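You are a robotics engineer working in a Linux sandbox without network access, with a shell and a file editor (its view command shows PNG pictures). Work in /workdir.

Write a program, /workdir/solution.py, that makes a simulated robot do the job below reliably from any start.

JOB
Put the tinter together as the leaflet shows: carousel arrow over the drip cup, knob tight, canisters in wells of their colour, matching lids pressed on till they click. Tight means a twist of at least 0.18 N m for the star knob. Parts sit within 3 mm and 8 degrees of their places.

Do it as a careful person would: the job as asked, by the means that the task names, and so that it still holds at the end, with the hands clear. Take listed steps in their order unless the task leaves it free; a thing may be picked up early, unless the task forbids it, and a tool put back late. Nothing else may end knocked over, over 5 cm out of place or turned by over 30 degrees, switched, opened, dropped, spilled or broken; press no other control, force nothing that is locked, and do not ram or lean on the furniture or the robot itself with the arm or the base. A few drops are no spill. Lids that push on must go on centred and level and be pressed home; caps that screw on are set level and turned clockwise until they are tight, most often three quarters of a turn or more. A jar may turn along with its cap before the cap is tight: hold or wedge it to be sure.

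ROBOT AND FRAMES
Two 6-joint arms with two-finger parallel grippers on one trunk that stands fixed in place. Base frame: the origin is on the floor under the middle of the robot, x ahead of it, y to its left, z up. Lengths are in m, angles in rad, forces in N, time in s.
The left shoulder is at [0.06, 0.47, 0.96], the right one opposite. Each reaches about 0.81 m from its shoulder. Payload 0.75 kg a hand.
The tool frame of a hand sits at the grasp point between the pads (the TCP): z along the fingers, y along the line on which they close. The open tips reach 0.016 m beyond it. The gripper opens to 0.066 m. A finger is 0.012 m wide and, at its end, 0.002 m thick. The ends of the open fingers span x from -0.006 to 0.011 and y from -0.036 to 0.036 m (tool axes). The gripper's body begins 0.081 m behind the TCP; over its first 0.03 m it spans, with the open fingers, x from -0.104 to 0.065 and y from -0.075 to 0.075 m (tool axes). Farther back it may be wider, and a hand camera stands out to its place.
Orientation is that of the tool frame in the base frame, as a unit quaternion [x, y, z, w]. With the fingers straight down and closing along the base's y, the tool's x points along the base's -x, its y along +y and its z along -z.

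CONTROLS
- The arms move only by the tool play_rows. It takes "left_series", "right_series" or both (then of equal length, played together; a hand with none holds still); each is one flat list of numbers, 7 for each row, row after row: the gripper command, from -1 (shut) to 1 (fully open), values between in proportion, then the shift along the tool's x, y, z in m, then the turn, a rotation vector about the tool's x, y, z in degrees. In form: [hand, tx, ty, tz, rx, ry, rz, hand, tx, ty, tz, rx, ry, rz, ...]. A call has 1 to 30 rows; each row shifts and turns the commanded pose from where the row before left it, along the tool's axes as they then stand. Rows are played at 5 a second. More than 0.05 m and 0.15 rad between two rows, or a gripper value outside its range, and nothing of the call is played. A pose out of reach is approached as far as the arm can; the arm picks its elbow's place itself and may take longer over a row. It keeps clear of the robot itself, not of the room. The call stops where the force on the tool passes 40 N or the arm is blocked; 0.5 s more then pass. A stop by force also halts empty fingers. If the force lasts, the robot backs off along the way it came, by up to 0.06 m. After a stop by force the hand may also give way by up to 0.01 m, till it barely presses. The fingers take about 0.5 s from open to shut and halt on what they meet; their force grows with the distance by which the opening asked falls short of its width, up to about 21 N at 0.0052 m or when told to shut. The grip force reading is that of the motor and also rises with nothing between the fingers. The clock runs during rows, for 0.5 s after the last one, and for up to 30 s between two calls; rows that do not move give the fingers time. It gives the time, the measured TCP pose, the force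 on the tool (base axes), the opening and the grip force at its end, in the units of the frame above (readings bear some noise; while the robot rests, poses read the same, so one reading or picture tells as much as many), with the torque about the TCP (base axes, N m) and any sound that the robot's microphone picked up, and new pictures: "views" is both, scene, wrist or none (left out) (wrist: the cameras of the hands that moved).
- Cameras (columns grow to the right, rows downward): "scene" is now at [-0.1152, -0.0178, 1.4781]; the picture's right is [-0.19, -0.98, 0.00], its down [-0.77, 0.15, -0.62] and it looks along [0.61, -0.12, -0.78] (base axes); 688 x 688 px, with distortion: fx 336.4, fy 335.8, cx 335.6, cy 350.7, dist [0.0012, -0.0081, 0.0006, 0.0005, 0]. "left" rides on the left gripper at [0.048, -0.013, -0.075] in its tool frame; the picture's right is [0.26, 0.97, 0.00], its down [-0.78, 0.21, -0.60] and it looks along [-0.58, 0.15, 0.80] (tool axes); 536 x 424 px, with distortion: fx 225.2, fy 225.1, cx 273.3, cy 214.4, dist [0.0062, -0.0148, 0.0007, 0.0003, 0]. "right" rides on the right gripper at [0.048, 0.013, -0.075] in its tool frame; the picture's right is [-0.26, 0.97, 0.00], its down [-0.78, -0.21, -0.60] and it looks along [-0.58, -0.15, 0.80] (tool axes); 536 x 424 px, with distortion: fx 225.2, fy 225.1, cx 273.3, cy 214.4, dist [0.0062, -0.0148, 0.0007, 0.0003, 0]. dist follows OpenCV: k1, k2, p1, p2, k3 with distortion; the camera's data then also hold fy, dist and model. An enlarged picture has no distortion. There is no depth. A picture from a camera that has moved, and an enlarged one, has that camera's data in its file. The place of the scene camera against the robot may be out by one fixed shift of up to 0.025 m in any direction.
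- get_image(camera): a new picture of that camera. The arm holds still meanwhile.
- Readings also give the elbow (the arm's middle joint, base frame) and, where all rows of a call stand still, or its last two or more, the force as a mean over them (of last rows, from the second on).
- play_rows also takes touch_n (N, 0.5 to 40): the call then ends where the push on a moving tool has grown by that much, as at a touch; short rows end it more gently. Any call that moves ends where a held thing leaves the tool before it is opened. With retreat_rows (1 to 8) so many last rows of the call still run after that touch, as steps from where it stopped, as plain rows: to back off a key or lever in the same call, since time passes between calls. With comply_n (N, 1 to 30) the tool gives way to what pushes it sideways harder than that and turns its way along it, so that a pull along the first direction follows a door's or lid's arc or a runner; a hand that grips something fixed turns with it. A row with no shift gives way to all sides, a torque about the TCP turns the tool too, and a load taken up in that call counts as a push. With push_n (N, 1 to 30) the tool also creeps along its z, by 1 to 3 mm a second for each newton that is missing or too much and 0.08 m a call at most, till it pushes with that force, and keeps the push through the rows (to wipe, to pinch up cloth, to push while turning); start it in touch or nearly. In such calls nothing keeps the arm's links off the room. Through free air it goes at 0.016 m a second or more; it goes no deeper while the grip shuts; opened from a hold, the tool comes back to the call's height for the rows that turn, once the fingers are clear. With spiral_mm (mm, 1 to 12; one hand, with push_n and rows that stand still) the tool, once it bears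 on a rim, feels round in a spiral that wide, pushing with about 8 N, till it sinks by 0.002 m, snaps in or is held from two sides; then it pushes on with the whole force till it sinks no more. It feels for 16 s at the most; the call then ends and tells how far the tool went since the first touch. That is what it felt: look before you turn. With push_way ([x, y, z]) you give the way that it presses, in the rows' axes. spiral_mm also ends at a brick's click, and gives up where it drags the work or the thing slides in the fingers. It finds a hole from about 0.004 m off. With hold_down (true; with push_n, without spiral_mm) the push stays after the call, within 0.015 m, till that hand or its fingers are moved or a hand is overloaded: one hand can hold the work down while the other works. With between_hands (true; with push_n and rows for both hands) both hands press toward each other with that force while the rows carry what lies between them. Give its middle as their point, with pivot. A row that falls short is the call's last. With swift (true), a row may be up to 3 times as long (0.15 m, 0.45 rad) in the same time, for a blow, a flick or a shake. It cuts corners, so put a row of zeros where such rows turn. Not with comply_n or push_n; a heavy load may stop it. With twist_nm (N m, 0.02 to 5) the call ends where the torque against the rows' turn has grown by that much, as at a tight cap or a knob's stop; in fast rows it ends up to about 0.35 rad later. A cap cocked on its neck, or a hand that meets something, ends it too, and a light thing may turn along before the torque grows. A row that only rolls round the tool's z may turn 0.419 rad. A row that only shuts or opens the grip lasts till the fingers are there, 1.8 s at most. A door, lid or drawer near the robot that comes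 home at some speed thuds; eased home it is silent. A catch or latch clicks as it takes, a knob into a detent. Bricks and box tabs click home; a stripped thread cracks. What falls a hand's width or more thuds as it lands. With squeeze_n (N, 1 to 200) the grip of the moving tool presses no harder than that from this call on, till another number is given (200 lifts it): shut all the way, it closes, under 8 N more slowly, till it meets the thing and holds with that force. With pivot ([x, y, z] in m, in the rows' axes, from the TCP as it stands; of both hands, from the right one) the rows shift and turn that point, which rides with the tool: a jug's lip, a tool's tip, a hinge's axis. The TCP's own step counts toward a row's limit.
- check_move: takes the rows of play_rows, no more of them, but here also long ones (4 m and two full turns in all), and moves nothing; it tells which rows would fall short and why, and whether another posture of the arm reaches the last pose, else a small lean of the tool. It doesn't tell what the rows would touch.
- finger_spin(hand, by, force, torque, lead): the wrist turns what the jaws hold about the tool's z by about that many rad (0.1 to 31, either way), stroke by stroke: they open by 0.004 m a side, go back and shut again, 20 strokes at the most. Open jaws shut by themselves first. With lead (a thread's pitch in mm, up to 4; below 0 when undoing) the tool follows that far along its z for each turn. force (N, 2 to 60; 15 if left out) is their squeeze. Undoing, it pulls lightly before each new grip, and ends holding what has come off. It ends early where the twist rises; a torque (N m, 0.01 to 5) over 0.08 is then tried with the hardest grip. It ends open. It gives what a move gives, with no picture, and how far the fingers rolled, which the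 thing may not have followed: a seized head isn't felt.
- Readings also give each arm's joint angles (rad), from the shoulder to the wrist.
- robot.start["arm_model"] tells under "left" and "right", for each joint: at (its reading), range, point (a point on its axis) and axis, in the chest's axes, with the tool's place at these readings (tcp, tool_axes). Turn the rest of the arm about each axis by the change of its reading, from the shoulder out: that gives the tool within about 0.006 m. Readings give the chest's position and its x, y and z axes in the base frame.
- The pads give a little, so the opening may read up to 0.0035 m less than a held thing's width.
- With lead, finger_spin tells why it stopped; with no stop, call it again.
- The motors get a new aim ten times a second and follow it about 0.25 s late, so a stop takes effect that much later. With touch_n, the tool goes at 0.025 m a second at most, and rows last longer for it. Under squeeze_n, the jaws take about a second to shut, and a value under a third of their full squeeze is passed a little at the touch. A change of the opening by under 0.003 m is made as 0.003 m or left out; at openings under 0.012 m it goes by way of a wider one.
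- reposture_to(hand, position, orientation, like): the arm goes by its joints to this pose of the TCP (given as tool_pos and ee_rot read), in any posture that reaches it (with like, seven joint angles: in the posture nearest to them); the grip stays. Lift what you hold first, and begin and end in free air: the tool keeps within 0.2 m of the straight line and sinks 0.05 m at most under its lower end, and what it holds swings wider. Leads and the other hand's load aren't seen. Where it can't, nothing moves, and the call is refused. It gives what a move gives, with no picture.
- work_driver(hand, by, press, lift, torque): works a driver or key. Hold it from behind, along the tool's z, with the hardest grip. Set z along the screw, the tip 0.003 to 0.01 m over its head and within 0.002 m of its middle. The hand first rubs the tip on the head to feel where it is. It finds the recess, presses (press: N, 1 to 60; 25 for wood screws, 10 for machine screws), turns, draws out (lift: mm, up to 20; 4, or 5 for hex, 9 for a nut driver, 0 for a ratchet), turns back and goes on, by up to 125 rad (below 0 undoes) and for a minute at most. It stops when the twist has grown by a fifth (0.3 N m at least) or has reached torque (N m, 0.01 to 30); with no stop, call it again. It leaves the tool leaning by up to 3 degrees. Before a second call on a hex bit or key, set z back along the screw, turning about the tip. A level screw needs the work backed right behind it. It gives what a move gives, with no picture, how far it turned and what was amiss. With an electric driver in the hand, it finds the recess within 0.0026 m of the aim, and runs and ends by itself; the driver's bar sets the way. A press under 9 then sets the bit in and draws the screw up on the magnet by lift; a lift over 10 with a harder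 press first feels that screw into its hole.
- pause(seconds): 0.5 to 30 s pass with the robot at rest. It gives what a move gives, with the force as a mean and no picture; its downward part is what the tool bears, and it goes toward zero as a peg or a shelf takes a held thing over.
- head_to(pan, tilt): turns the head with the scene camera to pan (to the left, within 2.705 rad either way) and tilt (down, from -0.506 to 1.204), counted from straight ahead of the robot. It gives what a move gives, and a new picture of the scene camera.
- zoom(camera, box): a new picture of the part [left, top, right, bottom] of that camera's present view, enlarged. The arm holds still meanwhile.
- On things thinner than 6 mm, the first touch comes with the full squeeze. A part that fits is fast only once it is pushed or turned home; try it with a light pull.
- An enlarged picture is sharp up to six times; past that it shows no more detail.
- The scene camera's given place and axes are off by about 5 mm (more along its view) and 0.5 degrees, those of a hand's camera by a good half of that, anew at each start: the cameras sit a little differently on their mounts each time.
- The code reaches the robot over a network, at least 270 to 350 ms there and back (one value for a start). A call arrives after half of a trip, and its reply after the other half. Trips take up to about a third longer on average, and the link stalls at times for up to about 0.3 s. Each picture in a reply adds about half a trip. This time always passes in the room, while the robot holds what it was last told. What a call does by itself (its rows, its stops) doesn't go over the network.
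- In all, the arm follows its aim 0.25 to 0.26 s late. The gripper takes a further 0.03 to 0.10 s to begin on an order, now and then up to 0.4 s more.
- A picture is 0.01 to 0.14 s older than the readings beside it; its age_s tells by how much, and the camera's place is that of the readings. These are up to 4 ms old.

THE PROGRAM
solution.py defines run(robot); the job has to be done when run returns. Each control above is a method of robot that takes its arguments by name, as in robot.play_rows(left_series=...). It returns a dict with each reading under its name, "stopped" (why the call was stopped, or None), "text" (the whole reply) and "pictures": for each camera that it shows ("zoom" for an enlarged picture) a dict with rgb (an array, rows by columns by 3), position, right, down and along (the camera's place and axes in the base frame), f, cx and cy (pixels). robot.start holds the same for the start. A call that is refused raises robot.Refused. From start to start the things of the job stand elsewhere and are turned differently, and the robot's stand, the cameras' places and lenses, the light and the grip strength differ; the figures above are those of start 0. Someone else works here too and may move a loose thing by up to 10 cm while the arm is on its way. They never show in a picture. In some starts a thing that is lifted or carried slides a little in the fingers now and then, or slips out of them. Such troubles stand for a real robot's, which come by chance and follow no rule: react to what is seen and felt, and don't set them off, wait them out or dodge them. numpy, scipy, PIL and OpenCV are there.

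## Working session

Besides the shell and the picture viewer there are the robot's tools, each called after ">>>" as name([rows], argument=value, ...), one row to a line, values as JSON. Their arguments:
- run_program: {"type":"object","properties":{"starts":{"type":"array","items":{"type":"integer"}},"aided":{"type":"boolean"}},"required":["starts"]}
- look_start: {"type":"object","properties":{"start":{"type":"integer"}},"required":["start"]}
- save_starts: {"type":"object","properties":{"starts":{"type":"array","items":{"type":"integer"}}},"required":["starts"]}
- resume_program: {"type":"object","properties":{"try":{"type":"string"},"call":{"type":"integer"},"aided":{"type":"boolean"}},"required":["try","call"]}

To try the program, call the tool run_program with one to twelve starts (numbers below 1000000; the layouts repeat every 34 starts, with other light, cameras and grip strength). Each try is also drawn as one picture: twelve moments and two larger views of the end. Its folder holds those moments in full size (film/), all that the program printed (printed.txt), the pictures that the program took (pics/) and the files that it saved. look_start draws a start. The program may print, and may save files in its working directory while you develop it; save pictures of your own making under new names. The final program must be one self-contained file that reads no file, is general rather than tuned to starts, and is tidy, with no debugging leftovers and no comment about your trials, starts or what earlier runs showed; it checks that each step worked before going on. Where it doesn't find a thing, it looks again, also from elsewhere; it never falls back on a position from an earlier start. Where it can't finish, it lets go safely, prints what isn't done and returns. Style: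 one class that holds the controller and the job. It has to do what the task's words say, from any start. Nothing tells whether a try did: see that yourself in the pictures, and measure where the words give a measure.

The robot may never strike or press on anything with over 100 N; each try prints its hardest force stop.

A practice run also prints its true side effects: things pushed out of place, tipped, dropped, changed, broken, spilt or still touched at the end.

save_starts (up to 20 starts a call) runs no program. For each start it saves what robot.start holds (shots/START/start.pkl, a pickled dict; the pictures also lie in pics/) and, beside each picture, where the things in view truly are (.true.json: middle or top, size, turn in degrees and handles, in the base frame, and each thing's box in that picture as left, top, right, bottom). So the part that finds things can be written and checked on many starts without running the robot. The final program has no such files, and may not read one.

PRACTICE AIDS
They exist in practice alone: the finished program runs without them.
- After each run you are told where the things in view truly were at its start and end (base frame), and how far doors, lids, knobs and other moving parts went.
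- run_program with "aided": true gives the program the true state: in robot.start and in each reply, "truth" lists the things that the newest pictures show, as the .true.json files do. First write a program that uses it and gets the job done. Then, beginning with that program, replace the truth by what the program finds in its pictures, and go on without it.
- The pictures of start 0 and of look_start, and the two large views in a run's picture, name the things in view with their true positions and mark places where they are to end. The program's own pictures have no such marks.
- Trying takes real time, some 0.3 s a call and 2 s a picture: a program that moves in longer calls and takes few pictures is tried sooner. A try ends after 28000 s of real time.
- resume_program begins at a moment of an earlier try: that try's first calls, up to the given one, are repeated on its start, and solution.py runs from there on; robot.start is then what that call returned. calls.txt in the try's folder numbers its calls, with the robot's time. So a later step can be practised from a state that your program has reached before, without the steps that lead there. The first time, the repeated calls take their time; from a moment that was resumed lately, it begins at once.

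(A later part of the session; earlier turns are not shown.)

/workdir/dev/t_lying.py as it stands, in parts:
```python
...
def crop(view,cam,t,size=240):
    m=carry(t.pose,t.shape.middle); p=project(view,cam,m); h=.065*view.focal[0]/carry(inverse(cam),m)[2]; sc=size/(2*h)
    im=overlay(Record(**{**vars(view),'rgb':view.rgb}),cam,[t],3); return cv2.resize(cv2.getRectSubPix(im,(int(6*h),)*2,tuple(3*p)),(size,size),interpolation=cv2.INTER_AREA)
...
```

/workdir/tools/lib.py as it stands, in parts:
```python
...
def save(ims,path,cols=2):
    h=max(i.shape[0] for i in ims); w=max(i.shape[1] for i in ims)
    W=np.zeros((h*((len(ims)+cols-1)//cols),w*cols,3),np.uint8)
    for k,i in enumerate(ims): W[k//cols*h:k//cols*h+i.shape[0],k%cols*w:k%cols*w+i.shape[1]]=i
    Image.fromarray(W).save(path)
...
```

>>> run_program(starts=[318,319,320,321,322,323,324,325,326,327,328,329])

```text
start 318: the program ran to its end; ended at 1387 s after 873 calls; force stops 0; side effects: none; picture: runs/052_start318/film.png
truly, at the start (base frame, m): drip cup middle [0.419, 0.243, 0.756], turned -103.0 degrees; tinter carousel middle [0.55, 0.025, 0.757], turned -107.0 degrees; brass spacer middle [0.506, 0.254, 0.744], turned -102.0 degrees; red tint canister middle [0.429, -0.505, 0.777], turned -1.0 degrees; tint stirrer middle [0.62, -0.31, 0.794], turned 30.0 degrees; pump plunger middle [0.748, -0.391, 0.799], turned -84.0 degrees; yellow tint canister middle [0.33, -0.32, 0.777], turned -32.0 degrees; tint stirrer middle [0.635, -0.436, 0.794], turned 1.0 degrees; pump plunger middle [0.753, -0.441, 0.799], turned -84.0 degrees; blue tint canister middle [0.439, -0.61, 0.777], turned 21.0 degrees; tint stirrer middle [0.661, -0.498, 0.794], turned -10.0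 degrees; pump plunger middle [0.759, -0.49, 0.799], turned -84.0 degrees; green tint canister middle [0.359, -0.44, 0.777], turned 0.0 degrees; tint stirrer middle [0.606, -0.596, 0.794], turned -31.0 degrees; pump plunger middle [0.764, -0.54, 0.799], turned -84.0 degrees; star knob middle [0.574, 0.244, 0.754], turned -75.0 degrees
truly, at the end (base frame, m): drip cup middle [0.45, -0.21, 0.764], turned 172.0 degrees; tinter carousel middle [0.54, -0.21, 0.827], turned -91.0 degrees; brass spacer middle [0.54, -0.21, 0.848], turned -176.0 degrees; red tint canister middle [0.489, -0.158, 0.853], turned 135.0 degrees; tint stirrer middle [0.497, -0.166, 0.874], turned 79.0 degrees; pump plunger middle [0.609, -0.143, 0.873], turned -57.0 degrees; yellow tint canister middle [0.488, -0.261, 0.853], turned -137.0 degrees; tint stirrer middle [0.496, -0.254, 0.874], turned 25.0 degrees; pump plunger middle [0.472, -0.141, 0.873], turned -83.0 degrees; blue tint canister middle [0.589, -0.261, 0.853], turned -46.0 degrees; tint stirrer middle [0.581, -0.252, 0.874], turned 15.0 degrees; pump plunger middle [0.47, -0.277, 0.873], turned -59.0 degrees; green tint canister middle [0.591, -0.16, 0.853], turned 44.0 degrees; tint stirrer middle [0.582, -0.169, 0.874], turned 8.0 degrees; pump plunger middle [0.605, -0.279, 0.873], turned -27.0 degrees; star knob middle [0.54, -0.21, 0.867], turned -164.0 degrees
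Trouble: the cup is not where it was.
The tinter is assembled.

start 319: the program ran to its end; ended at 1352 s after 853 calls; force stops 0; side effects: none; picture: runs/052_start319/film.png
truly, at the start (base frame, m): drip cup middle [0.402, 0.412, 0.756], turned -77.0 degrees; tinter carousel middle [0.519, 0.199, 0.757], turned -91.0 degrees; brass spacer middle [0.519, 0.377, 0.744], turned -59.0 degrees; red tint canister middle [0.418, -0.305, 0.777], turned 27.0 degrees; tint stirrer middle [0.649, -0.127, 0.794], turned 0.0 degrees; pump plunger middle [0.703, -0.194, 0.799], turned -63.0 degrees; yellow tint canister middle [0.364, -0.107, 0.777], turned 23.0 degrees; tint stirrer middle [0.59, -0.222, 0.794], turned 1.0 degrees; pump plunger middle [0.726, -0.238, 0.799], turned -63.0 degrees; blue tint canister middle [0.319, -0.337, 0.777], turned -27.0 degrees; tint stirrer middle [0.63, -0.293, 0.794], turned 25.0 degrees; pump plunger middle [0.749, -0.283, 0.799], turned -63.0 degrees; green tint canister middle [0.334, -0.188, 0.777], turned 7.0 degrees; tint stirrer middle [0.637, -0.416, 0.794], turned -31.0 degrees; pump plunger middle [0.772, -0.327, 0.799], turned -63.0 degrees; star knob middle [0.595, 0.399, 0.754], turned -116.0 degrees
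truly, at the end (base frame, m): drip cup middle [0.451, -0.01, 0.764], turned -157.0 degrees; tinter carousel middle [0.54, -0.01, 0.827], turned -90.0 degrees; brass spacer middle [0.54, -0.01, 0.848], turned -120.0 degrees; red tint canister middle [0.49, 0.04, 0.853], turned 135.0 degrees; tint stirrer middle [0.497, -0.053, 0.874], turned 16.0 degrees; pump plunger middle [0.608, 0.055, 0.873], turned -37.0 degrees; yellow tint canister middle [0.489, -0.061, 0.853], turned -135.0 degrees; tint stirrer middle [0.58, -0.053, 0.874], turned -2.0 degrees; pump plunger middle [0.473, 0.057, 0.873], turned -42.0 degrees; blue tint canister middle [0.589, -0.061, 0.853], turned -45.0 degrees; tint stirrer middle [0.498, 0.031, 0.874], turned 44.0 degrees; pump plunger middle [0.607, -0.078, 0.873], turned -28.0 degrees; green tint canister middle [0.59, 0.039, 0.853], turned 43.0 degrees; tint stirrer middle [0.581, 0.031, 0.874], turned -23.0 degrees; pump plunger middle [0.473, -0.078, 0.873], turned -36.0 degrees; star knob middle [0.54, -0.01, 0.867], turned -160.0 degrees
Trouble: the blue canister is not where it was.
The tinter is assembled.

start 320: the program ran to its end; ended at 1443 s after 871 calls; force stops 0; side effects: none; picture: runs/052_start320/film.png
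truly, at the start (base frame, m): drip cup middle [0.438, 0.453, 0.756], turned -108.0 degrees; tinter carousel middle [0.514, 0.221, 0.757], turned -85.0 degrees; brass spacer middle [0.517, 0.397, 0.744], turned -99.0 degrees; red tint canister middle [0.325, -0.181, 0.777], turned 22.0 degrees; tint stirrer middle [0.604, -0.154, 0.794], turned -6.0 degrees; pump plunger middle [0.727, -0.177, 0.799], turned -86.0 degrees; yellow tint canister middle [0.322, -0.039, 0.777], turned 12.0 degrees; tint stirrer middle [0.62, -0.226, 0.794], turned -12.0 degrees; pump plunger middle [0.73, -0.227, 0.799], turned -86.0 degrees; blue tint canister middle [0.388, -0.387, 0.777], turned 16.0 degrees; tint stirrer middle [0.659, -0.307, 0.794], turned 32.0 degrees; pump plunger middle [0.733, -0.277, 0.799], turned -86.0 degrees; green tint canister middle [0.428, -0.256, 0.777], turned -31.0 degrees; tint stirrer middle [0.594, -0.352, 0.794], turned -1.0 degrees; pump plunger middle [0.737, -0.327, 0.799], turned -86.0 degrees; star knob middle [0.644, 0.415, 0.754], turned -60.0 degrees
truly, at the end (base frame, m): drip cup middle [0.451, -0.01, 0.764], turned 173.0 degrees; tinter carousel middle [0.54, -0.01, 0.827], turned -91.0 degrees; brass spacer middle [0.54, -0.01, 0.848], turned -178.0 degrees; red tint canister middle [0.49, 0.041, 0.853], turned 135.0 degrees; tint stirrer middle [0.497, -0.053, 0.874], turned 4.0 degrees; pump plunger middle [0.471, -0.077, 0.873], turned -51.0 degrees; yellow tint canister middle [0.489, -0.06, 0.853], turned -137.0 degrees; tint stirrer middle [0.583, -0.054, 0.874], turned -7.0 degrees; pump plunger middle [0.607, -0.079, 0.873], turned -58.0 degrees; blue tint canister middle [0.59, -0.062, 0.853], turned -46.0 degrees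; tint stirrer middle [0.498, 0.032, 0.874], turned 62.0 degrees; pump plunger middle [0.473, 0.058, 0.873], turned -52.0 degrees; green tint canister middle [0.591, 0.039, 0.853], turned 44.0 degrees; tint stirrer middle [0.582, 0.031, 0.874], turned 6.0 degrees; pump plunger middle [0.608, 0.056, 0.873], turned -48.0 degrees; star knob middle [0.54, -0.01, 0.867], turned -138.0 degrees
Trouble: the carousel slipped out of the fingers.
The tinter is assembled.

start 321: the program ran to its end; ended at 1487 s after 893 calls; force stops 0; side effects: none; picture: runs/052_start321/film.png
truly, at the start (base frame, m): drip cup middle [0.377, 0.325, 0.756], turned -76.0 degrees; tinter carousel middle [0.487, 0.121, 0.757], turned -76.0 degrees; brass spacer middle [0.507, 0.295, 0.744], turned -63.0 degrees; red tint canister middle [0.327, -0.387, 0.777], turned -4.0 degrees; tint stirrer middle [0.619, -0.209, 0.794], turned 10.0 degrees; pump plunger middle [0.733, -0.286, 0.799], turned -96.0 degrees; yellow tint canister middle [0.435, -0.242, 0.777], turned 18.0 degrees; tint stirrer middle [0.63, -0.291, 0.794], turned 25.0 degrees; pump plunger middle [0.728, -0.335, 0.799], turned -96.0 degrees; blue tint canister middle [0.439, -0.516, 0.777], turned -1.0 degrees; tint stirrer middle [0.626, -0.354, 0.794], turned -8.0 degrees; pump plunger middle [0.723, -0.385, 0.799], turned -96.0 degrees; green tint canister middle [0.454, -0.326, 0.777], turned 6.0 degrees; tint stirrer middle [0.604, -0.489, 0.794], turned -9.0 degrees; pump plunger middle [0.717, -0.435, 0.799], turned -96.0 degrees; star knob middle [0.601, 0.303, 0.754], turned -83.0 degrees
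truly, at the end (base frame, m): drip cup middle [0.45, -0.11, 0.764], turned -69.0 degrees; tinter carousel middle [0.54, -0.111, 0.827], turned -90.0 degrees; brass spacer middle [0.54, -0.111, 0.848], turned -141.0 degrees; red tint canister middle [0.489, -0.061, 0.853], turned 135.0 degrees; tint stirrer middle [0.496, -0.155, 0.874], turned -6.0 degrees; pump plunger middle [0.471, -0.179, 0.873], turned -73.0 degrees; yellow tint canister middle [0.488, -0.162, 0.853], turned -136.0 degrees; tint stirrer middle [0.582, -0.154, 0.874], turned 37.0 degrees; pump plunger middle [0.608, -0.178, 0.873], turned -59.0 degrees; blue tint canister middle [0.59, -0.161, 0.853], turned -44.0 degrees; tint stirrer middle [0.496, -0.07, 0.874], turned 23.0 degrees; pump plunger middle [0.471, -0.044, 0.873], turned -85.0 degrees; green tint canister middle [0.589, -0.06, 0.853], turned 46.0 degrees; tint stirrer middle [0.582, -0.069, 0.874], turned 39.0 degrees; pump plunger middle [0.606, -0.042, 0.873], turned -74.0 degrees; star knob middle [0.54, -0.11, 0.867], turned 151.0 degrees
Trouble: the red canister is not where it was.
Trouble: the red canister slipped out of the fingers.
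Trouble: the red canister slipped out of the fingers.
The tinter is assembled.

start 322: the program ran to its end; ended at 1390 s after 852 calls; force stops 0; side effects: none; picture: runs/052_start322/film.png
truly, at the start (base frame, m): drip cup middle [0.334, 0.21, 0.756], turned -112.0 degrees; tinter carousel middle [0.523, 0.124, 0.757], turned -85.0 degrees; brass spacer middle [0.5, 0.345, 0.744], turned -78.0 degrees; red tint canister middle [0.358, -0.414, 0.777], turned 14.0 degrees; tint stirrer middle [0.602, -0.22, 0.794], turned -1.0 degrees; pump plunger middle [0.721, -0.282, 0.799], turned -79.0 degrees; yellow tint canister middle [0.378, -0.257, 0.777], turned -12.0 degrees; tint stirrer middle [0.66, -0.312, 0.794], turned -4.0 degrees; pump plunger middle [0.731, -0.331, 0.799], turned -79.0 degrees; blue tint canister middle [0.44, -0.509, 0.777], turned -16.0 degrees; tint stirrer middle [0.623, -0.404, 0.794], turned -10.0 degrees; pump plunger middle [0.74, -0.38, 0.799], turned -79.0 degrees; green tint canister middle [0.455, -0.335, 0.777], turned 2.0 degrees; tint stirrer middle [0.621, -0.507, 0.794], turned 6.0 degrees; pump plunger middle [0.749, -0.429, 0.799], turned -79.0 degrees; star knob middle [0.635, 0.341, 0.754], turned -81.0 degrees
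truly, at the end (base frame, m): drip cup middle [0.45, -0.11, 0.764], turned -80.0 degrees; tinter carousel middle [0.54, -0.11, 0.827], turned -90.0 degrees; brass spacer middle [0.539, -0.11, 0.848], turned -147.0 degrees; red tint canister middle [0.488, -0.058, 0.853], turned 134.0 degrees; tint stirrer middle [0.582, -0.065, 0.874], turned 0.0 degrees; pump plunger middle [0.471, -0.041, 0.873], turned -78.0 degrees; yellow tint canister middle [0.49, -0.161, 0.853], turned -134.0 degrees; tint stirrer middle [0.499, -0.152, 0.874], turned 17.0 degrees; pump plunger middle [0.474, -0.179, 0.873], turned -54.0 degrees; blue tint canister middle [0.591, -0.159, 0.853], turned -45.0 degrees; tint stirrer middle [0.583, -0.15, 0.874], turned 11.0 degrees; pump plunger middle [0.609, -0.176, 0.873], turned -42.0 degrees; green tint canister middle [0.591, -0.058, 0.853], turned 45.0 degrees; tint stirrer middle [0.495, -0.066, 0.874], turned 45.0 degrees; pump plunger middle [0.609, -0.04, 0.873], turned -58.0 degrees; star knob middle [0.54, -0.11, 0.867], turned 149.0 degrees
Trouble: the carousel seems to have been moved.
The tinter is assembled.

start 323: the program ran to its end; ended at 1429 s after 885 calls; force stops 0; side effects: none; picture: runs/052_start323/film.png
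truly, at the start (base frame, m): drip cup middle [0.368, 0.393, 0.756], turned -100.0 degrees; tinter carousel middle [0.457, 0.196, 0.757], turned -80.0 degrees; brass spacer middle [0.52, 0.399, 0.744], turned -85.0 degrees; red tint canister middle [0.438, -0.305, 0.777], turned -15.0 degrees; tint stirrer middle [0.62, -0.152, 0.794], turned -3.0 degrees; pump plunger middle [0.69, -0.229, 0.799], turned -66.0 degrees; yellow tint canister middle [0.341, -0.054, 0.777], turned 28.0 degrees; tint stirrer middle [0.596, -0.243, 0.794], turned 0.0 degrees; pump plunger middle [0.71, -0.274, 0.799], turned -66.0 degrees; blue tint canister middle [0.296, -0.378, 0.777], turned -27.0 degrees; tint stirrer middle [0.612, -0.319, 0.794], turned -3.0 degrees; pump plunger middle [0.73, -0.32, 0.799], turned -66.0 degrees; green tint canister middle [0.38, -0.166, 0.777], turned -7.0 degrees; tint stirrer middle [0.596, -0.381, 0.794], turned 4.0 degrees; pump plunger middle [0.75, -0.366, 0.799], turned -66.0 degrees; star knob middle [0.572, 0.42, 0.754], turned -105.0 degrees
truly, at the end (base frame, m): drip cup middle [0.45, -0.01, 0.764], turned -174.0 degrees; tinter carousel middle [0.539, -0.01, 0.827], turned -90.0 degrees; brass spacer middle [0.54, -0.01, 0.848], turned -160.0 degrees; red tint canister middle [0.488, 0.042, 0.853], turned 134.0 degrees; tint stirrer middle [0.496, -0.052, 0.874], turned 17.0 degrees; pump plunger middle [0.608, 0.056, 0.873], turned -26.0 degrees; yellow tint canister middle [0.487, -0.061, 0.853], turned -136.0 degrees; tint stirrer middle [0.58, -0.052, 0.874], turned 4.0 degrees; pump plunger middle [0.472, 0.06, 0.873], turned -35.0 degrees; blue tint canister middle [0.589, -0.061, 0.853], turned -45.0 degrees; tint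 stirrer middle [0.496, 0.034, 0.874], turned 14.0 degrees; pump plunger middle [0.469, -0.078, 0.873], turned -34.0 degrees; green tint canister middle [0.59, 0.039, 0.853], turned 45.0 degrees; tint stirrer middle [0.581, 0.032, 0.874], turned 15.0 degrees; pump plunger middle [0.607, -0.078, 0.873], turned -38.0 degrees; star knob middle [0.54, -0.01, 0.867], turned -100.0 degrees
Trouble: the blue lid is not where it was.
Trouble: the yellow lid slipped out of the fingers.
The tinter is assembled.

start 324: the program ran to its end; ended at 1398 s after 888 calls; force stops 0; side effects: none; picture: runs/052_start324/film.png
truly, at the start (base frame, m): drip cup middle [0.397, 0.446, 0.756], turned -63.0 degrees; tinter carousel middle [0.511, 0.216, 0.757], turned -82.0 degrees; brass spacer middle [0.492, 0.456, 0.744], turned -73.0 degrees; red tint canister middle [0.322, -0.214, 0.777], turned 13.0 degrees; tint stirrer middle [0.644, -0.171, 0.794], turned 9.0 degrees; pump plunger middle [0.728, -0.204, 0.799], turned -90.0 degrees; yellow tint canister middle [0.346, -0.07, 0.777], turned 14.0 degrees; tint stirrer middle [0.614, -0.253, 0.794], turned -11.0 degrees; pump plunger middle [0.727, -0.254, 0.799], turned -90.0 degrees; blue tint canister middle [0.31, -0.34, 0.777], turned -9.0 degrees; tint stirrer middle [0.658, -0.316, 0.794], turned 2.0 degrees; pump plunger middle [0.727, -0.304, 0.799], turned -90.0 degrees; green tint canister middle [0.44, -0.156, 0.777], turned -17.0 degrees; tint stirrer middle [0.649, -0.393, 0.794], turned 10.0 degrees; pump plunger middle [0.727, -0.354, 0.799], turned -90.0 degrees; star knob middle [0.653, 0.41, 0.754], turned -113.0 degrees
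truly, at the end (base frame, m): drip cup middle [0.45, -0.01, 0.764], turned -135.0 degrees; tinter carousel middle [0.54, -0.011, 0.827], turned -91.0 degrees; brass spacer middle [0.54, -0.01, 0.848], turned -71.0 degrees; red tint canister middle [0.49, 0.041, 0.853], turned 135.0 degrees; tint stirrer middle [0.496, -0.052, 0.874], turned 23.0 degrees; pump plunger middle [0.471, -0.078, 0.873], turned -63.0 degrees; yellow tint canister middle [0.488, -0.061, 0.853], turned -135.0 degrees; tint stirrer middle [0.582, -0.053, 0.874], turned -4.0 degrees; pump plunger middle [0.607, -0.079, 0.873], turned -70.0 degrees; blue tint canister middle [0.589, -0.061, 0.853], turned -46.0 degrees; tint stirrer middle [0.498, 0.033, 0.874], turned 37.0 degrees; pump plunger middle [0.473, 0.059, 0.873], turned -67.0 degrees; green tint canister middle [0.591, 0.039, 0.853], turned 43.0 degrees; tint stirrer middle [0.582, 0.031, 0.874], turned -2.0 degrees; pump plunger middle [0.609, 0.056, 0.873], turned -65.0 degrees; star knob middle [0.54, -0.01, 0.867], turned -112.0 degrees
Trouble: the carousel is not where it was.
The tinter is assembled.

start 325: the program ran to its end; ended at 1512 s after 901 calls; force stops 0; side effects: none; picture: runs/052_start325/film.png
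truly, at the start (base frame, m): drip cup middle [0.306, 0.394, 0.756], turned -101.0 degrees; tinter carousel middle [0.49, 0.236, 0.757], turned -84.0 degrees; brass spacer middle [0.512, 0.451, 0.744], turned -64.0 degrees; red tint canister middle [0.313, -0.175, 0.777], turned 8.0 degrees; tint stirrer middle [0.6, -0.128, 0.794], turned 13.0 degrees; pump plunger middle [0.747, -0.186, 0.799], turned -108.0 degrees; yellow tint canister middle [0.421, -0.125, 0.777], turned -23.0 degrees; tint stirrer middle [0.615, -0.213, 0.794], turned 20.0 degrees; pump plunger middle [0.732, -0.234, 0.799], turned -108.0 degrees; blue tint canister middle [0.368, -0.347, 0.777], turned 23.0 degrees; tint stirrer middle [0.597, -0.298, 0.794], turned 14.0 degrees; pump plunger middle [0.716, -0.281, 0.799], turned -108.0 degrees; green tint canister middle [0.42, -0.213, 0.777], turned -10.0 degrees; tint stirrer middle [0.638, -0.429, 0.794], turned -31.0 degrees; pump plunger middle [0.701, -0.329, 0.799], turned -108.0 degrees; star knob middle [0.576, 0.437, 0.754], turned -73.0 degrees
truly, at the end (base frame, m): drip cup middle [0.45, -0.01, 0.764], turned 165.0 degrees; tinter carousel middle [0.54, -0.011, 0.827], turned -91.0 degrees; brass spacer middle [0.54, -0.01, 0.848], turned -73.0 degrees; red tint canister middle [0.489, 0.041, 0.853], turned 136.0 degrees; tint stirrer middle [0.582, 0.032, 0.874], turned 94.0 degrees; pump plunger middle [0.47, -0.079, 0.873], turned -72.0 degrees; yellow tint canister middle [0.488, -0.062, 0.853], turned -137.0 degrees; tint stirrer middle [0.495, -0.055, 0.874], turned 43.0 degrees; pump plunger middle [0.607, -0.079, 0.873], turned -78.0 degrees; blue tint canister middle [0.589, -0.062, 0.853], turned -46.0 degrees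; tint stirrer middle [0.58, -0.053, 0.874], turned 26.0 degrees; pump plunger middle [0.471, 0.058, 0.873], turned -85.0 degrees; green tint canister middle [0.591, 0.039, 0.853], turned 44.0 degrees; tint stirrer middle [0.496, 0.034, 0.874], turned 6.0 degrees; pump plunger middle [0.608, 0.056, 0.873], turned -71.0 degrees; star knob middle [0.54, -0.01, 0.867], turned -89.0 degrees
Trouble: the red canister is not where it was.
The tinter is assembled.

start 326: the program ran to its end; ended at 1425 s after 889 calls; force stops 0; side effects: none; picture: runs/052_start326/film.png
truly, at the start (base frame, m): drip cup middle [0.54, 0.436, 0.756], turned -59.0 degrees; tinter carousel middle [0.438, 0.224, 0.757], turned -75.0 degrees; brass spacer middle [0.635, 0.361, 0.744], turned -82.0 degrees; red tint canister middle [0.308, -0.27, 0.777], turned 15.0 degrees; tint stirrer middle [0.611, -0.168, 0.794], turned 3.0 degrees; pump plunger middle [0.732, -0.163, 0.799], turned -107.0 degrees; yellow tint canister middle [0.36, -0.082, 0.777], turned 29.0 degrees; tint stirrer middle [0.596, -0.238, 0.794], turned 5.0 degrees; pump plunger middle [0.717, -0.211, 0.799], turned -107.0 degrees; blue tint canister middle [0.395, -0.376, 0.777], turned -29.0 degrees; tint stirrer middle [0.613, -0.295, 0.794], turned 0.0 degrees; pump plunger middle [0.702, -0.259, 0.799], turned -107.0 degrees; green tint canister middle [0.428, -0.228, 0.777], turned -36.0 degrees; tint stirrer middle [0.612, -0.436, 0.794], turned 27.0 degrees; pump plunger middle [0.687, -0.306, 0.799], turned -107.0 degrees; star knob middle [0.691, 0.427, 0.754], turned -103.0 degrees
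truly, at the end (base frame, m): drip cup middle [0.45, -0.009, 0.764], turned -124.0 degrees; tinter carousel middle [0.54, -0.01, 0.827], turned -90.0 degrees; brass spacer middle [0.54, -0.01, 0.848], turned -130.0 degrees; red tint canister middle [0.489, 0.041, 0.853], turned 136.0 degrees; tint stirrer middle [0.498, -0.051, 0.874], turned 22.0 degrees; pump plunger middle [0.473, -0.078, 0.873], turned -80.0 degrees; yellow tint canister middle [0.49, -0.06, 0.853], turned -134.0 degrees; tint stirrer middle [0.582, -0.051, 0.874], turned 7.0 degrees; pump plunger middle [0.609, -0.077, 0.873], turned -88.0 degrees; blue tint canister middle [0.591, -0.06, 0.853], turned -45.0 degrees; tint stirrer middle [0.496, 0.034, 0.874], turned 27.0 degrees; pump plunger middle [0.471, 0.059, 0.873], turned -84.0 degrees; green tint canister middle [0.59, 0.04, 0.853], turned 44.0 degrees; tint stirrer middle [0.582, 0.031, 0.874], turned 77.0 degrees; pump plunger middle [0.608, 0.057, 0.873], turned -71.0 degrees; star knob middle [0.54, -0.01, 0.867], turned -144.0 degrees
Trouble: the knob is not where it was.
The tinter is assembled.

start 327: the program ran to its end; ended at 1388 s after 866 calls; force stops 0; side effects: none; picture: runs/052_start327/film.png
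truly, at the start (base frame, m): drip cup middle [0.444, 0.413, 0.756], turned -91.0 degrees; tinter carousel middle [0.527, 0.24, 0.757], turned -86.0 degrees; brass spacer middle [0.537, 0.419, 0.744], turned -111.0 degrees; red tint canister middle [0.327, -0.258, 0.777], turned -34.0 degrees; tint stirrer middle [0.601, -0.124, 0.794], turned 1.0 degrees; pump plunger middle [0.713, -0.172, 0.799], turned -99.0 degrees; yellow tint canister middle [0.382, -0.145, 0.777], turned -1.0 degrees; tint stirrer middle [0.604, -0.247, 0.794], turned -18.0 degrees; pump plunger middle [0.705, -0.221, 0.799], turned -99.0 degrees; blue tint canister middle [0.318, -0.358, 0.777], turned -9.0 degrees; tint stirrer middle [0.606, -0.307, 0.794], turned 0.0 degrees; pump plunger middle [0.697, -0.271, 0.799], turned -99.0 degrees; green tint canister middle [0.446, -0.278, 0.777], turned -22.0 degrees; tint stirrer middle [0.608, -0.369, 0.794], turned -12.0 degrees; pump plunger middle [0.69, -0.32, 0.799], turned -99.0 degrees; star knob middle [0.662, 0.429, 0.754], turned -113.0 degrees
truly, at the end (base frame, m): drip cup middle [0.451, -0.01, 0.764], turned -158.0 degrees; tinter carousel middle [0.54, -0.01, 0.827], turned -90.0 degrees; brass spacer middle [0.54, -0.01, 0.848], turned -112.0 degrees; red tint canister middle [0.49, 0.041, 0.853], turned 135.0 degrees; tint stirrer middle [0.583, 0.032, 0.874], turned 67.0 degrees; pump plunger middle [0.472, -0.079, 0.873], turned -76.0 degrees; yellow tint canister middle [0.489, -0.062, 0.853], turned -135.0 degrees; tint stirrer middle [0.496, -0.055, 0.874], turned 4.0 degrees; pump plunger middle [0.609, -0.078, 0.873], turned -81.0 degrees; blue tint canister middle [0.591, -0.061, 0.853], turned -45.0 degrees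; tint stirrer middle [0.583, -0.052, 0.874], turned 4.0 degrees; pump plunger middle [0.473, 0.058, 0.873], turned -76.0 degrees; green tint canister middle [0.59, 0.04, 0.853], turned 46.0 degrees; tint stirrer middle [0.497, 0.032, 0.874], turned 4.0 degrees; pump plunger middle [0.608, 0.057, 0.873], turned -63.0 degrees; star knob middle [0.54, -0.01, 0.867], turned -99.0 degrees
The tinter is assembled.

start 328: the program ran to its end; ended at 1399 s after 877 calls; force stops 0; side effects: none; picture: runs/052_start328/film.png
truly, at the start (base frame, m): drip cup middle [0.307, 0.391, 0.756], turned -81.0 degrees; tinter carousel middle [0.542, 0.198, 0.757], turned -86.0 degrees; brass spacer middle [0.503, 0.42, 0.744], turned -78.0 degrees; red tint canister middle [0.305, -0.28, 0.777], turned 3.0 degrees; tint stirrer middle [0.624, -0.177, 0.794], turned 11.0 degrees; pump plunger middle [0.701, -0.211, 0.799], turned -86.0 degrees; yellow tint canister middle [0.381, -0.146, 0.777], turned 12.0 degrees; tint stirrer middle [0.595, -0.254, 0.794], turned -1.0 degrees; pump plunger middle [0.704, -0.261, 0.799], turned -86.0 degrees; blue tint canister middle [0.38, -0.394, 0.777], turned -23.0 degrees; tint stirrer middle [0.639, -0.321, 0.794], turned -8.0 degrees; pump plunger middle [0.708, -0.311, 0.799], turned -86.0 degrees; green tint canister middle [0.411, -0.223, 0.777], turned -5.0 degrees; tint stirrer middle [0.617, -0.436, 0.794], turned -33.0 degrees; pump plunger middle [0.711, -0.361, 0.799], turned -86.0 degrees; star knob middle [0.588, 0.44, 0.754], turned -96.0 degrees
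truly, at the end (base frame, m): drip cup middle [0.449, -0.01, 0.764], turned -177.0 degrees; tinter carousel middle [0.54, -0.01, 0.827], turned -91.0 degrees; brass spacer middle [0.539, -0.01, 0.848], turned -154.0 degrees; red tint canister middle [0.49, 0.042, 0.853], turned 135.0 degrees; tint stirrer middle [0.495, -0.054, 0.874], turned 35.0 degrees; pump plunger middle [0.471, -0.078, 0.873], turned -58.0 degrees; yellow tint canister middle [0.488, -0.062, 0.853], turned -136.0 degrees; tint stirrer middle [0.581, -0.054, 0.874], turned 4.0 degrees; pump plunger middle [0.607, -0.079, 0.873], turned -64.0 degrees; blue tint canister middle [0.589, -0.061, 0.853], turned -46.0 degrees; tint stirrer middle [0.497, 0.033, 0.874], turned 21.0 degrees; pump plunger middle [0.472, 0.058, 0.873], turned -60.0 degrees; green tint canister middle [0.591, 0.039, 0.853], turned 44.0 degrees; tint stirrer middle [0.583, 0.031, 0.874], turned -20.0 degrees; pump plunger middle [0.608, 0.056, 0.873], turned -49.0 degrees; star knob middle [0.54, -0.01, 0.867], turned -116.0 degrees
The tinter is assembled.

start 329: the program ran to its end; ended at 1546 s after 937 calls; force stops 0; side effects: none; picture: runs/052_start329/film.png
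truly, at the start (base frame, m): drip cup middle [0.302, 0.294, 0.756], turned -114.0 degrees; tinter carousel middle [0.501, 0.238, 0.757], turned -100.0 degrees; brass spacer middle [0.539, 0.424, 0.744], turned -97.0 degrees; red tint canister middle [0.324, -0.209, 0.777], turned 30.0 degrees; tint stirrer middle [0.617, -0.163, 0.794], turned -6.0 degrees; pump plunger middle [0.711, -0.171, 0.799], turned -73.0 degrees; yellow tint canister middle [0.316, -0.092, 0.777], turned -2.0 degrees; tint stirrer middle [0.612, -0.248, 0.794], turned -12.0 degrees; pump plunger middle [0.725, -0.219, 0.799], turned -73.0 degrees; blue tint canister middle [0.423, -0.4, 0.777], turned 23.0 degrees; tint stirrer middle [0.609, -0.315, 0.794], turned 3.0 degrees; pump plunger middle [0.739, -0.267, 0.799], turned -73.0 degrees; green tint canister middle [0.424, -0.205, 0.777], turned 27.0 degrees; tint stirrer middle [0.611, -0.378, 0.794], turned -28.0 degrees; pump plunger middle [0.754, -0.315, 0.799], turned -73.0 degrees; star knob middle [0.613, 0.422, 0.754], turned -99.0 degrees
truly, at the end (base frame, m): drip cup middle [0.45, -0.01, 0.764], turned 161.0 degrees; tinter carousel middle [0.54, -0.01, 0.827], turned -91.0 degrees; brass spacer middle [0.54, -0.01, 0.848], turned -101.0 degrees; red tint canister middle [0.49, 0.041, 0.853], turned 136.0 degrees; tint stirrer middle [0.496, -0.054, 0.874], turned 9.0 degrees; pump plunger middle [0.472, -0.078, 0.873], turned -46.0 degrees; yellow tint canister middle [0.489, -0.061, 0.853], turned -136.0 degrees; tint stirrer middle [0.581, -0.054, 0.874], turned -10.0 degrees; pump plunger middle [0.607, -0.079, 0.873], turned -44.0 degrees; blue tint canister middle [0.59, -0.062, 0.853], turned -45.0 degrees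; tint stirrer middle [0.498, 0.033, 0.874], turned 24.0 degrees; pump plunger middle [0.472, 0.059, 0.873], turned -51.0 degrees; green tint canister middle [0.591, 0.039, 0.853], turned 44.0 degrees; tint stirrer middle [0.582, 0.03, 0.874], turned -20.0 degrees; pump plunger middle [0.609, 0.055, 0.873], turned -43.0 degrees; star knob middle [0.54, -0.01, 0.867], turned 179.0 degrees
Trouble: the red lid does not go into its place.
The tinter is assembled.
```

```bash
cd /workdir && cmp solution.py final.py && wc -l solution.py && ls runs | tail -15 && ls runs/052_start318 && ls runs/052_start318/pics | tail -12 && cat tools/mont.py
```

```text
2106 solution.py
049_start262
050_start269
051_start269
052_start318
052_start319
052_start320
052_start321
052_start322
052_start323
052_start324
052_start325
052_start326
052_start327
052_start328
052_start329
calls.txt
film
film.png
pics
printed.txt
solution.py
923_right.json
923_right.png
925_right.json
925_right.png
929_right.json
929_right.png
931_zoom.json
931_zoom.png
932_zoom.json
932_zoom.png
933_zoom.json
933_zoom.png
import sys
from PIL import Image, ImageDraw
out=sys.argv[1]; cols=int(sys.argv[2]); sc=float(sys.argv[3]); fs=sys.argv[4:]
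ims=[Image.open(f).convert('RGB') for f in fs]
ims=[i.resize((int(i.width*sc),int(i.height*sc)),Image.LANCZOS) for i in ims]
w=max(i.width for i in ims); h=max(i.height for i in ims)
rows=(len(ims)+cols-1)//cols
W=Image.new('RGB',(w*cols,h*rows))
for k,i in enumerate(ims):
    ImageDraw.Draw(i).text((2,2),fs[k].split('/')[-1][:-4],fill=(255,255,0))
    W.paste(i,((k%cols)*w,(k//cols)*h))
W.save(out)
```

```bash
cd /workdir && for s in 318 319 320 321 322 323 324 325 326 327 328 329; do echo $s $(ls runs/052_start$s/pics/*_zoom.png | sort -V | tail -3 | xargs -n1 basename) $(ls runs/052_start$s/film | tr '\n' ' '); cmp runs/052_start$s/solution.py solution.py; done; python - <<'E'
from PIL import Image
import glob
fs=sorted(glob.glob('/workdir/runs/052_start318/pics/*_zoom.png'))[-3:]
for f in fs: print(f, Image.open(f).size)
E
python tools/mont.py /tmp/m0.png 3 0.7 $(ls runs/052_start318/pics/*_zoom.png | sort -V | tail -3)
```

```text
318 931_zoom.png 932_zoom.png 933_zoom.png 00_0s.png 01_55s.png 02_101s.png 03_142s.png 04_214s.png 05_331s.png 06_458s.png 07_717s.png 08_839s.png 09_984s.png 10_1212s.png 11_1387s.png
319 912_zoom.png 913_zoom.png 914_zoom.png 00_0s.png 01_47s.png 02_99s.png 03_146s.png 04_228s.png 05_317s.png 06_494s.png 07_677s.png 08_836s.png 09_979s.png 10_1208s.png 11_1352s.png
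320 930_zoom.png 931_zoom.png 932_zoom.png 00_0s.png 01_48s.png 02_99s.png 03_142s.png 04_235s.png 05_324s.png 06_506s.png 07_698s.png 08_861s.png 09_1009s.png 10_1244s.png 11_1443s.png
321 953_zoom.png 954_zoom.png 955_zoom.png 00_0s.png 01_59s.png 02_97s.png 03_163s.png 04_228s.png 05_360s.png 06_499s.png 07_727s.png 08_850s.png 09_1047s.png 10_1226s.png 11_1487s.png
322 911_zoom.png 912_zoom.png 913_zoom.png 00_0s.png 01_46s.png 02_97s.png 03_148s.png 04_235s.png 05_321s.png 06_493s.png 07_683s.png 08_845s.png 09_989s.png 10_1218s.png 11_1390s.png
323 945_zoom.png 946_zoom.png 947_zoom.png 00_0s.png 01_58s.png 02_97s.png 03_158s.png 04_223s.png 05_350s.png 06_483s.png 07_703s.png 08_822s.png 09_1017s.png 10_1192s.png 11_1429s.png
324 948_zoom.png 949_zoom.png 950_zoom.png 00_0s.png 01_59s.png 02_97s.png 03_161s.png 04_227s.png 05_350s.png 06_480s.png 07_695s.png 08_814s.png 09_1004s.png 10_1176s.png 11_1398s.png
325 962_zoom.png 963_zoom.png 964_zoom.png 00_0s.png 01_59s.png 02_100s.png 03_160s.png 04_255s.png 05_354s.png 06_551s.png 07_720s.png 08_890s.png 09_1099s.png 10_1284s.png 11_1512s.png
326 949_zoom.png 950_zoom.png 951_zoom.png 00_0s.png 01_58s.png 02_100s.png 03_162s.png 04_227s.png 05_348s.png 06_482s.png 07_696s.png 08_815s.png 09_1008s.png 10_1181s.png 11_1425s.png
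327 925_zoom.png 926_zoom.png 927_zoom.png 00_0s.png 01_48s.png 02_98s.png 03_146s.png 04_229s.png 05_317s.png 06_494s.png 07_677s.png 08_835s.png 09_977s.png 10_1205s.png 11_1388s.png
328 937_zoom.png 938_zoom.png 939_zoom.png 00_0s.png 01_58s.png 02_99s.png 03_160s.png 04_222s.png 05_350s.png 06_487s.png 07_703s.png 08_821s.png 09_1011s.png 10_1183s.png 11_1399s.png
329 999_zoom.png 1000_zoom.png 1001_zoom.png 00_0s.png 01_58s.png 02_98s.png 03_158s.png 04_246s.png 05_382s.png 06_531s.png 07_727s.png 08_898s.png 09_1106s.png 10_1293s.png 11_1546s.png
/workdir/runs/052_start318/pics/931_zoom.png (688, 688)
/workdir/runs/052_start318/pics/932_zoom.png (688, 688)
/workdir/runs/052_start318/pics/933_zoom.png (688, 688)
```

View /tmp/m0.png

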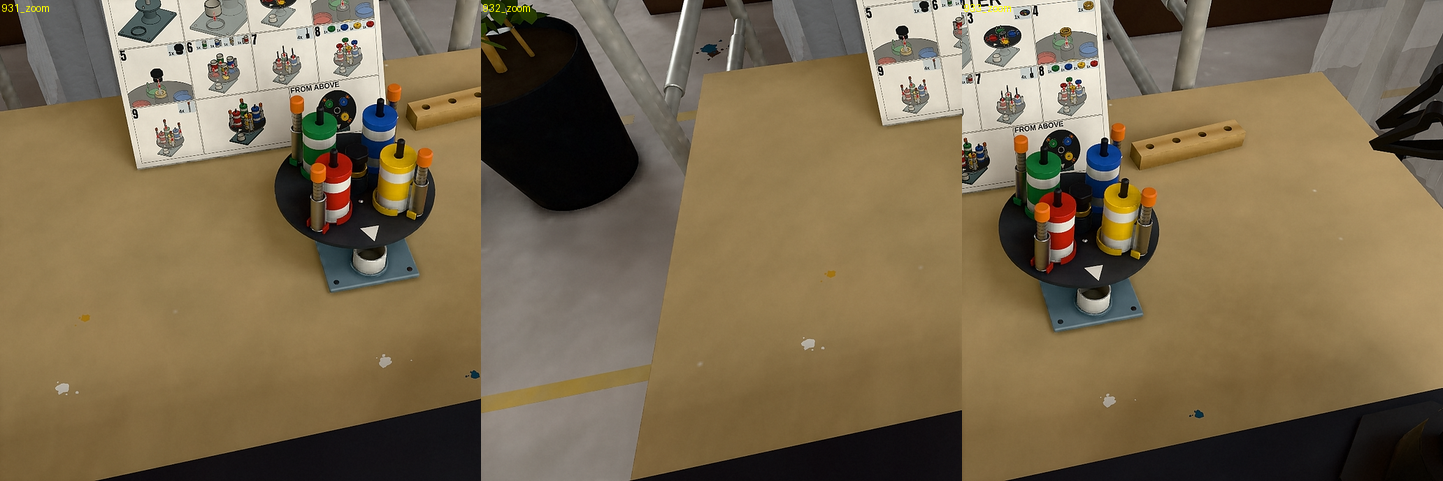

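```bash
cd /workdir && python - <<'E'
from PIL import Image
import glob, numpy as np, cv2, os
os.makedirs('/tmp/e52',exist_ok=True)
for s in range(318,330):
    fs=sorted(glob.glob(f'runs/052_start{s}/pics/*_zoom.png'),key=lambda f:int(f.split('/')[-1].split('_')[0]))[-3:]
    best=None
    for f in fs:
        im=np.array(Image.open(f).convert('RGB'))
        hsv=cv2.cvtColor(im,cv2.COLOR_RGB2HSV)
        m=((hsv[...,0]>100)&(hsv[...,0]<120)&(hsv[...,1]>170)&(hsv[...,2]>90)).astype(np.uint8)
        n,l,st,c=cv2.connectedComponentsWithStats(m)
        if n<2: continue
        k=1+np.argmax(st[1:,4])
        if st[k,4]<300: continue
        d=abs(c[k,0]-344)
        if best is None or d<best[0]: best=(d,f,c[k])
    d,f,c=best
    im=Image.open(f).convert('RGB')
    x0=int(np.clip(c[0]-170,0,688-340)); y0=int(np.clip(c[1]-120,0,688-420))
    im.crop((x0,y0,x0+340,y0+420)).save(f'/tmp/e52/{s}.png')
E
python tools/mont.py /tmp/m1.png 3 1.5 /tmp/e52/{318,319,320,321,322,323}.png; python tools/mont.py /tmp/m2.png 3 1.5 /tmp/e52/{324,325,326,327,328,329}.png; for s in $(seq 318 329); do echo "== $s"; cat runs/052_start$s/printed.txt | cut -c1-200 | tail -12; done
```

```text
== 318
Trouble: the cup is not where it was.
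The tinter is assembled.
== 319
Trouble: the blue canister is not where it was.
The tinter is assembled.
== 320
Trouble: the carousel slipped out of the fingers.
The tinter is assembled.
== 321
Trouble: the red canister is not where it was.
Trouble: the red canister slipped out of the fingers.
Trouble: the red canister slipped out of the fingers.
The tinter is assembled.
== 322
Trouble: the carousel seems to have been moved.
The tinter is assembled.
== 323
Trouble: the blue lid is not where it was.
Trouble: the yellow lid slipped out of the fingers.
The tinter is assembled.
== 324
Trouble: the carousel is not where it was.
The tinter is assembled.
== 325
Trouble: the red canister is not where it was.
The tinter is assembled.
== 326
Trouble: the knob is not where it was.
The tinter is assembled.
== 327
The tinter is assembled.
== 328
The tinter is assembled.
== 329
Trouble: the red lid does not go into its place.
The tinter is assembled.
```

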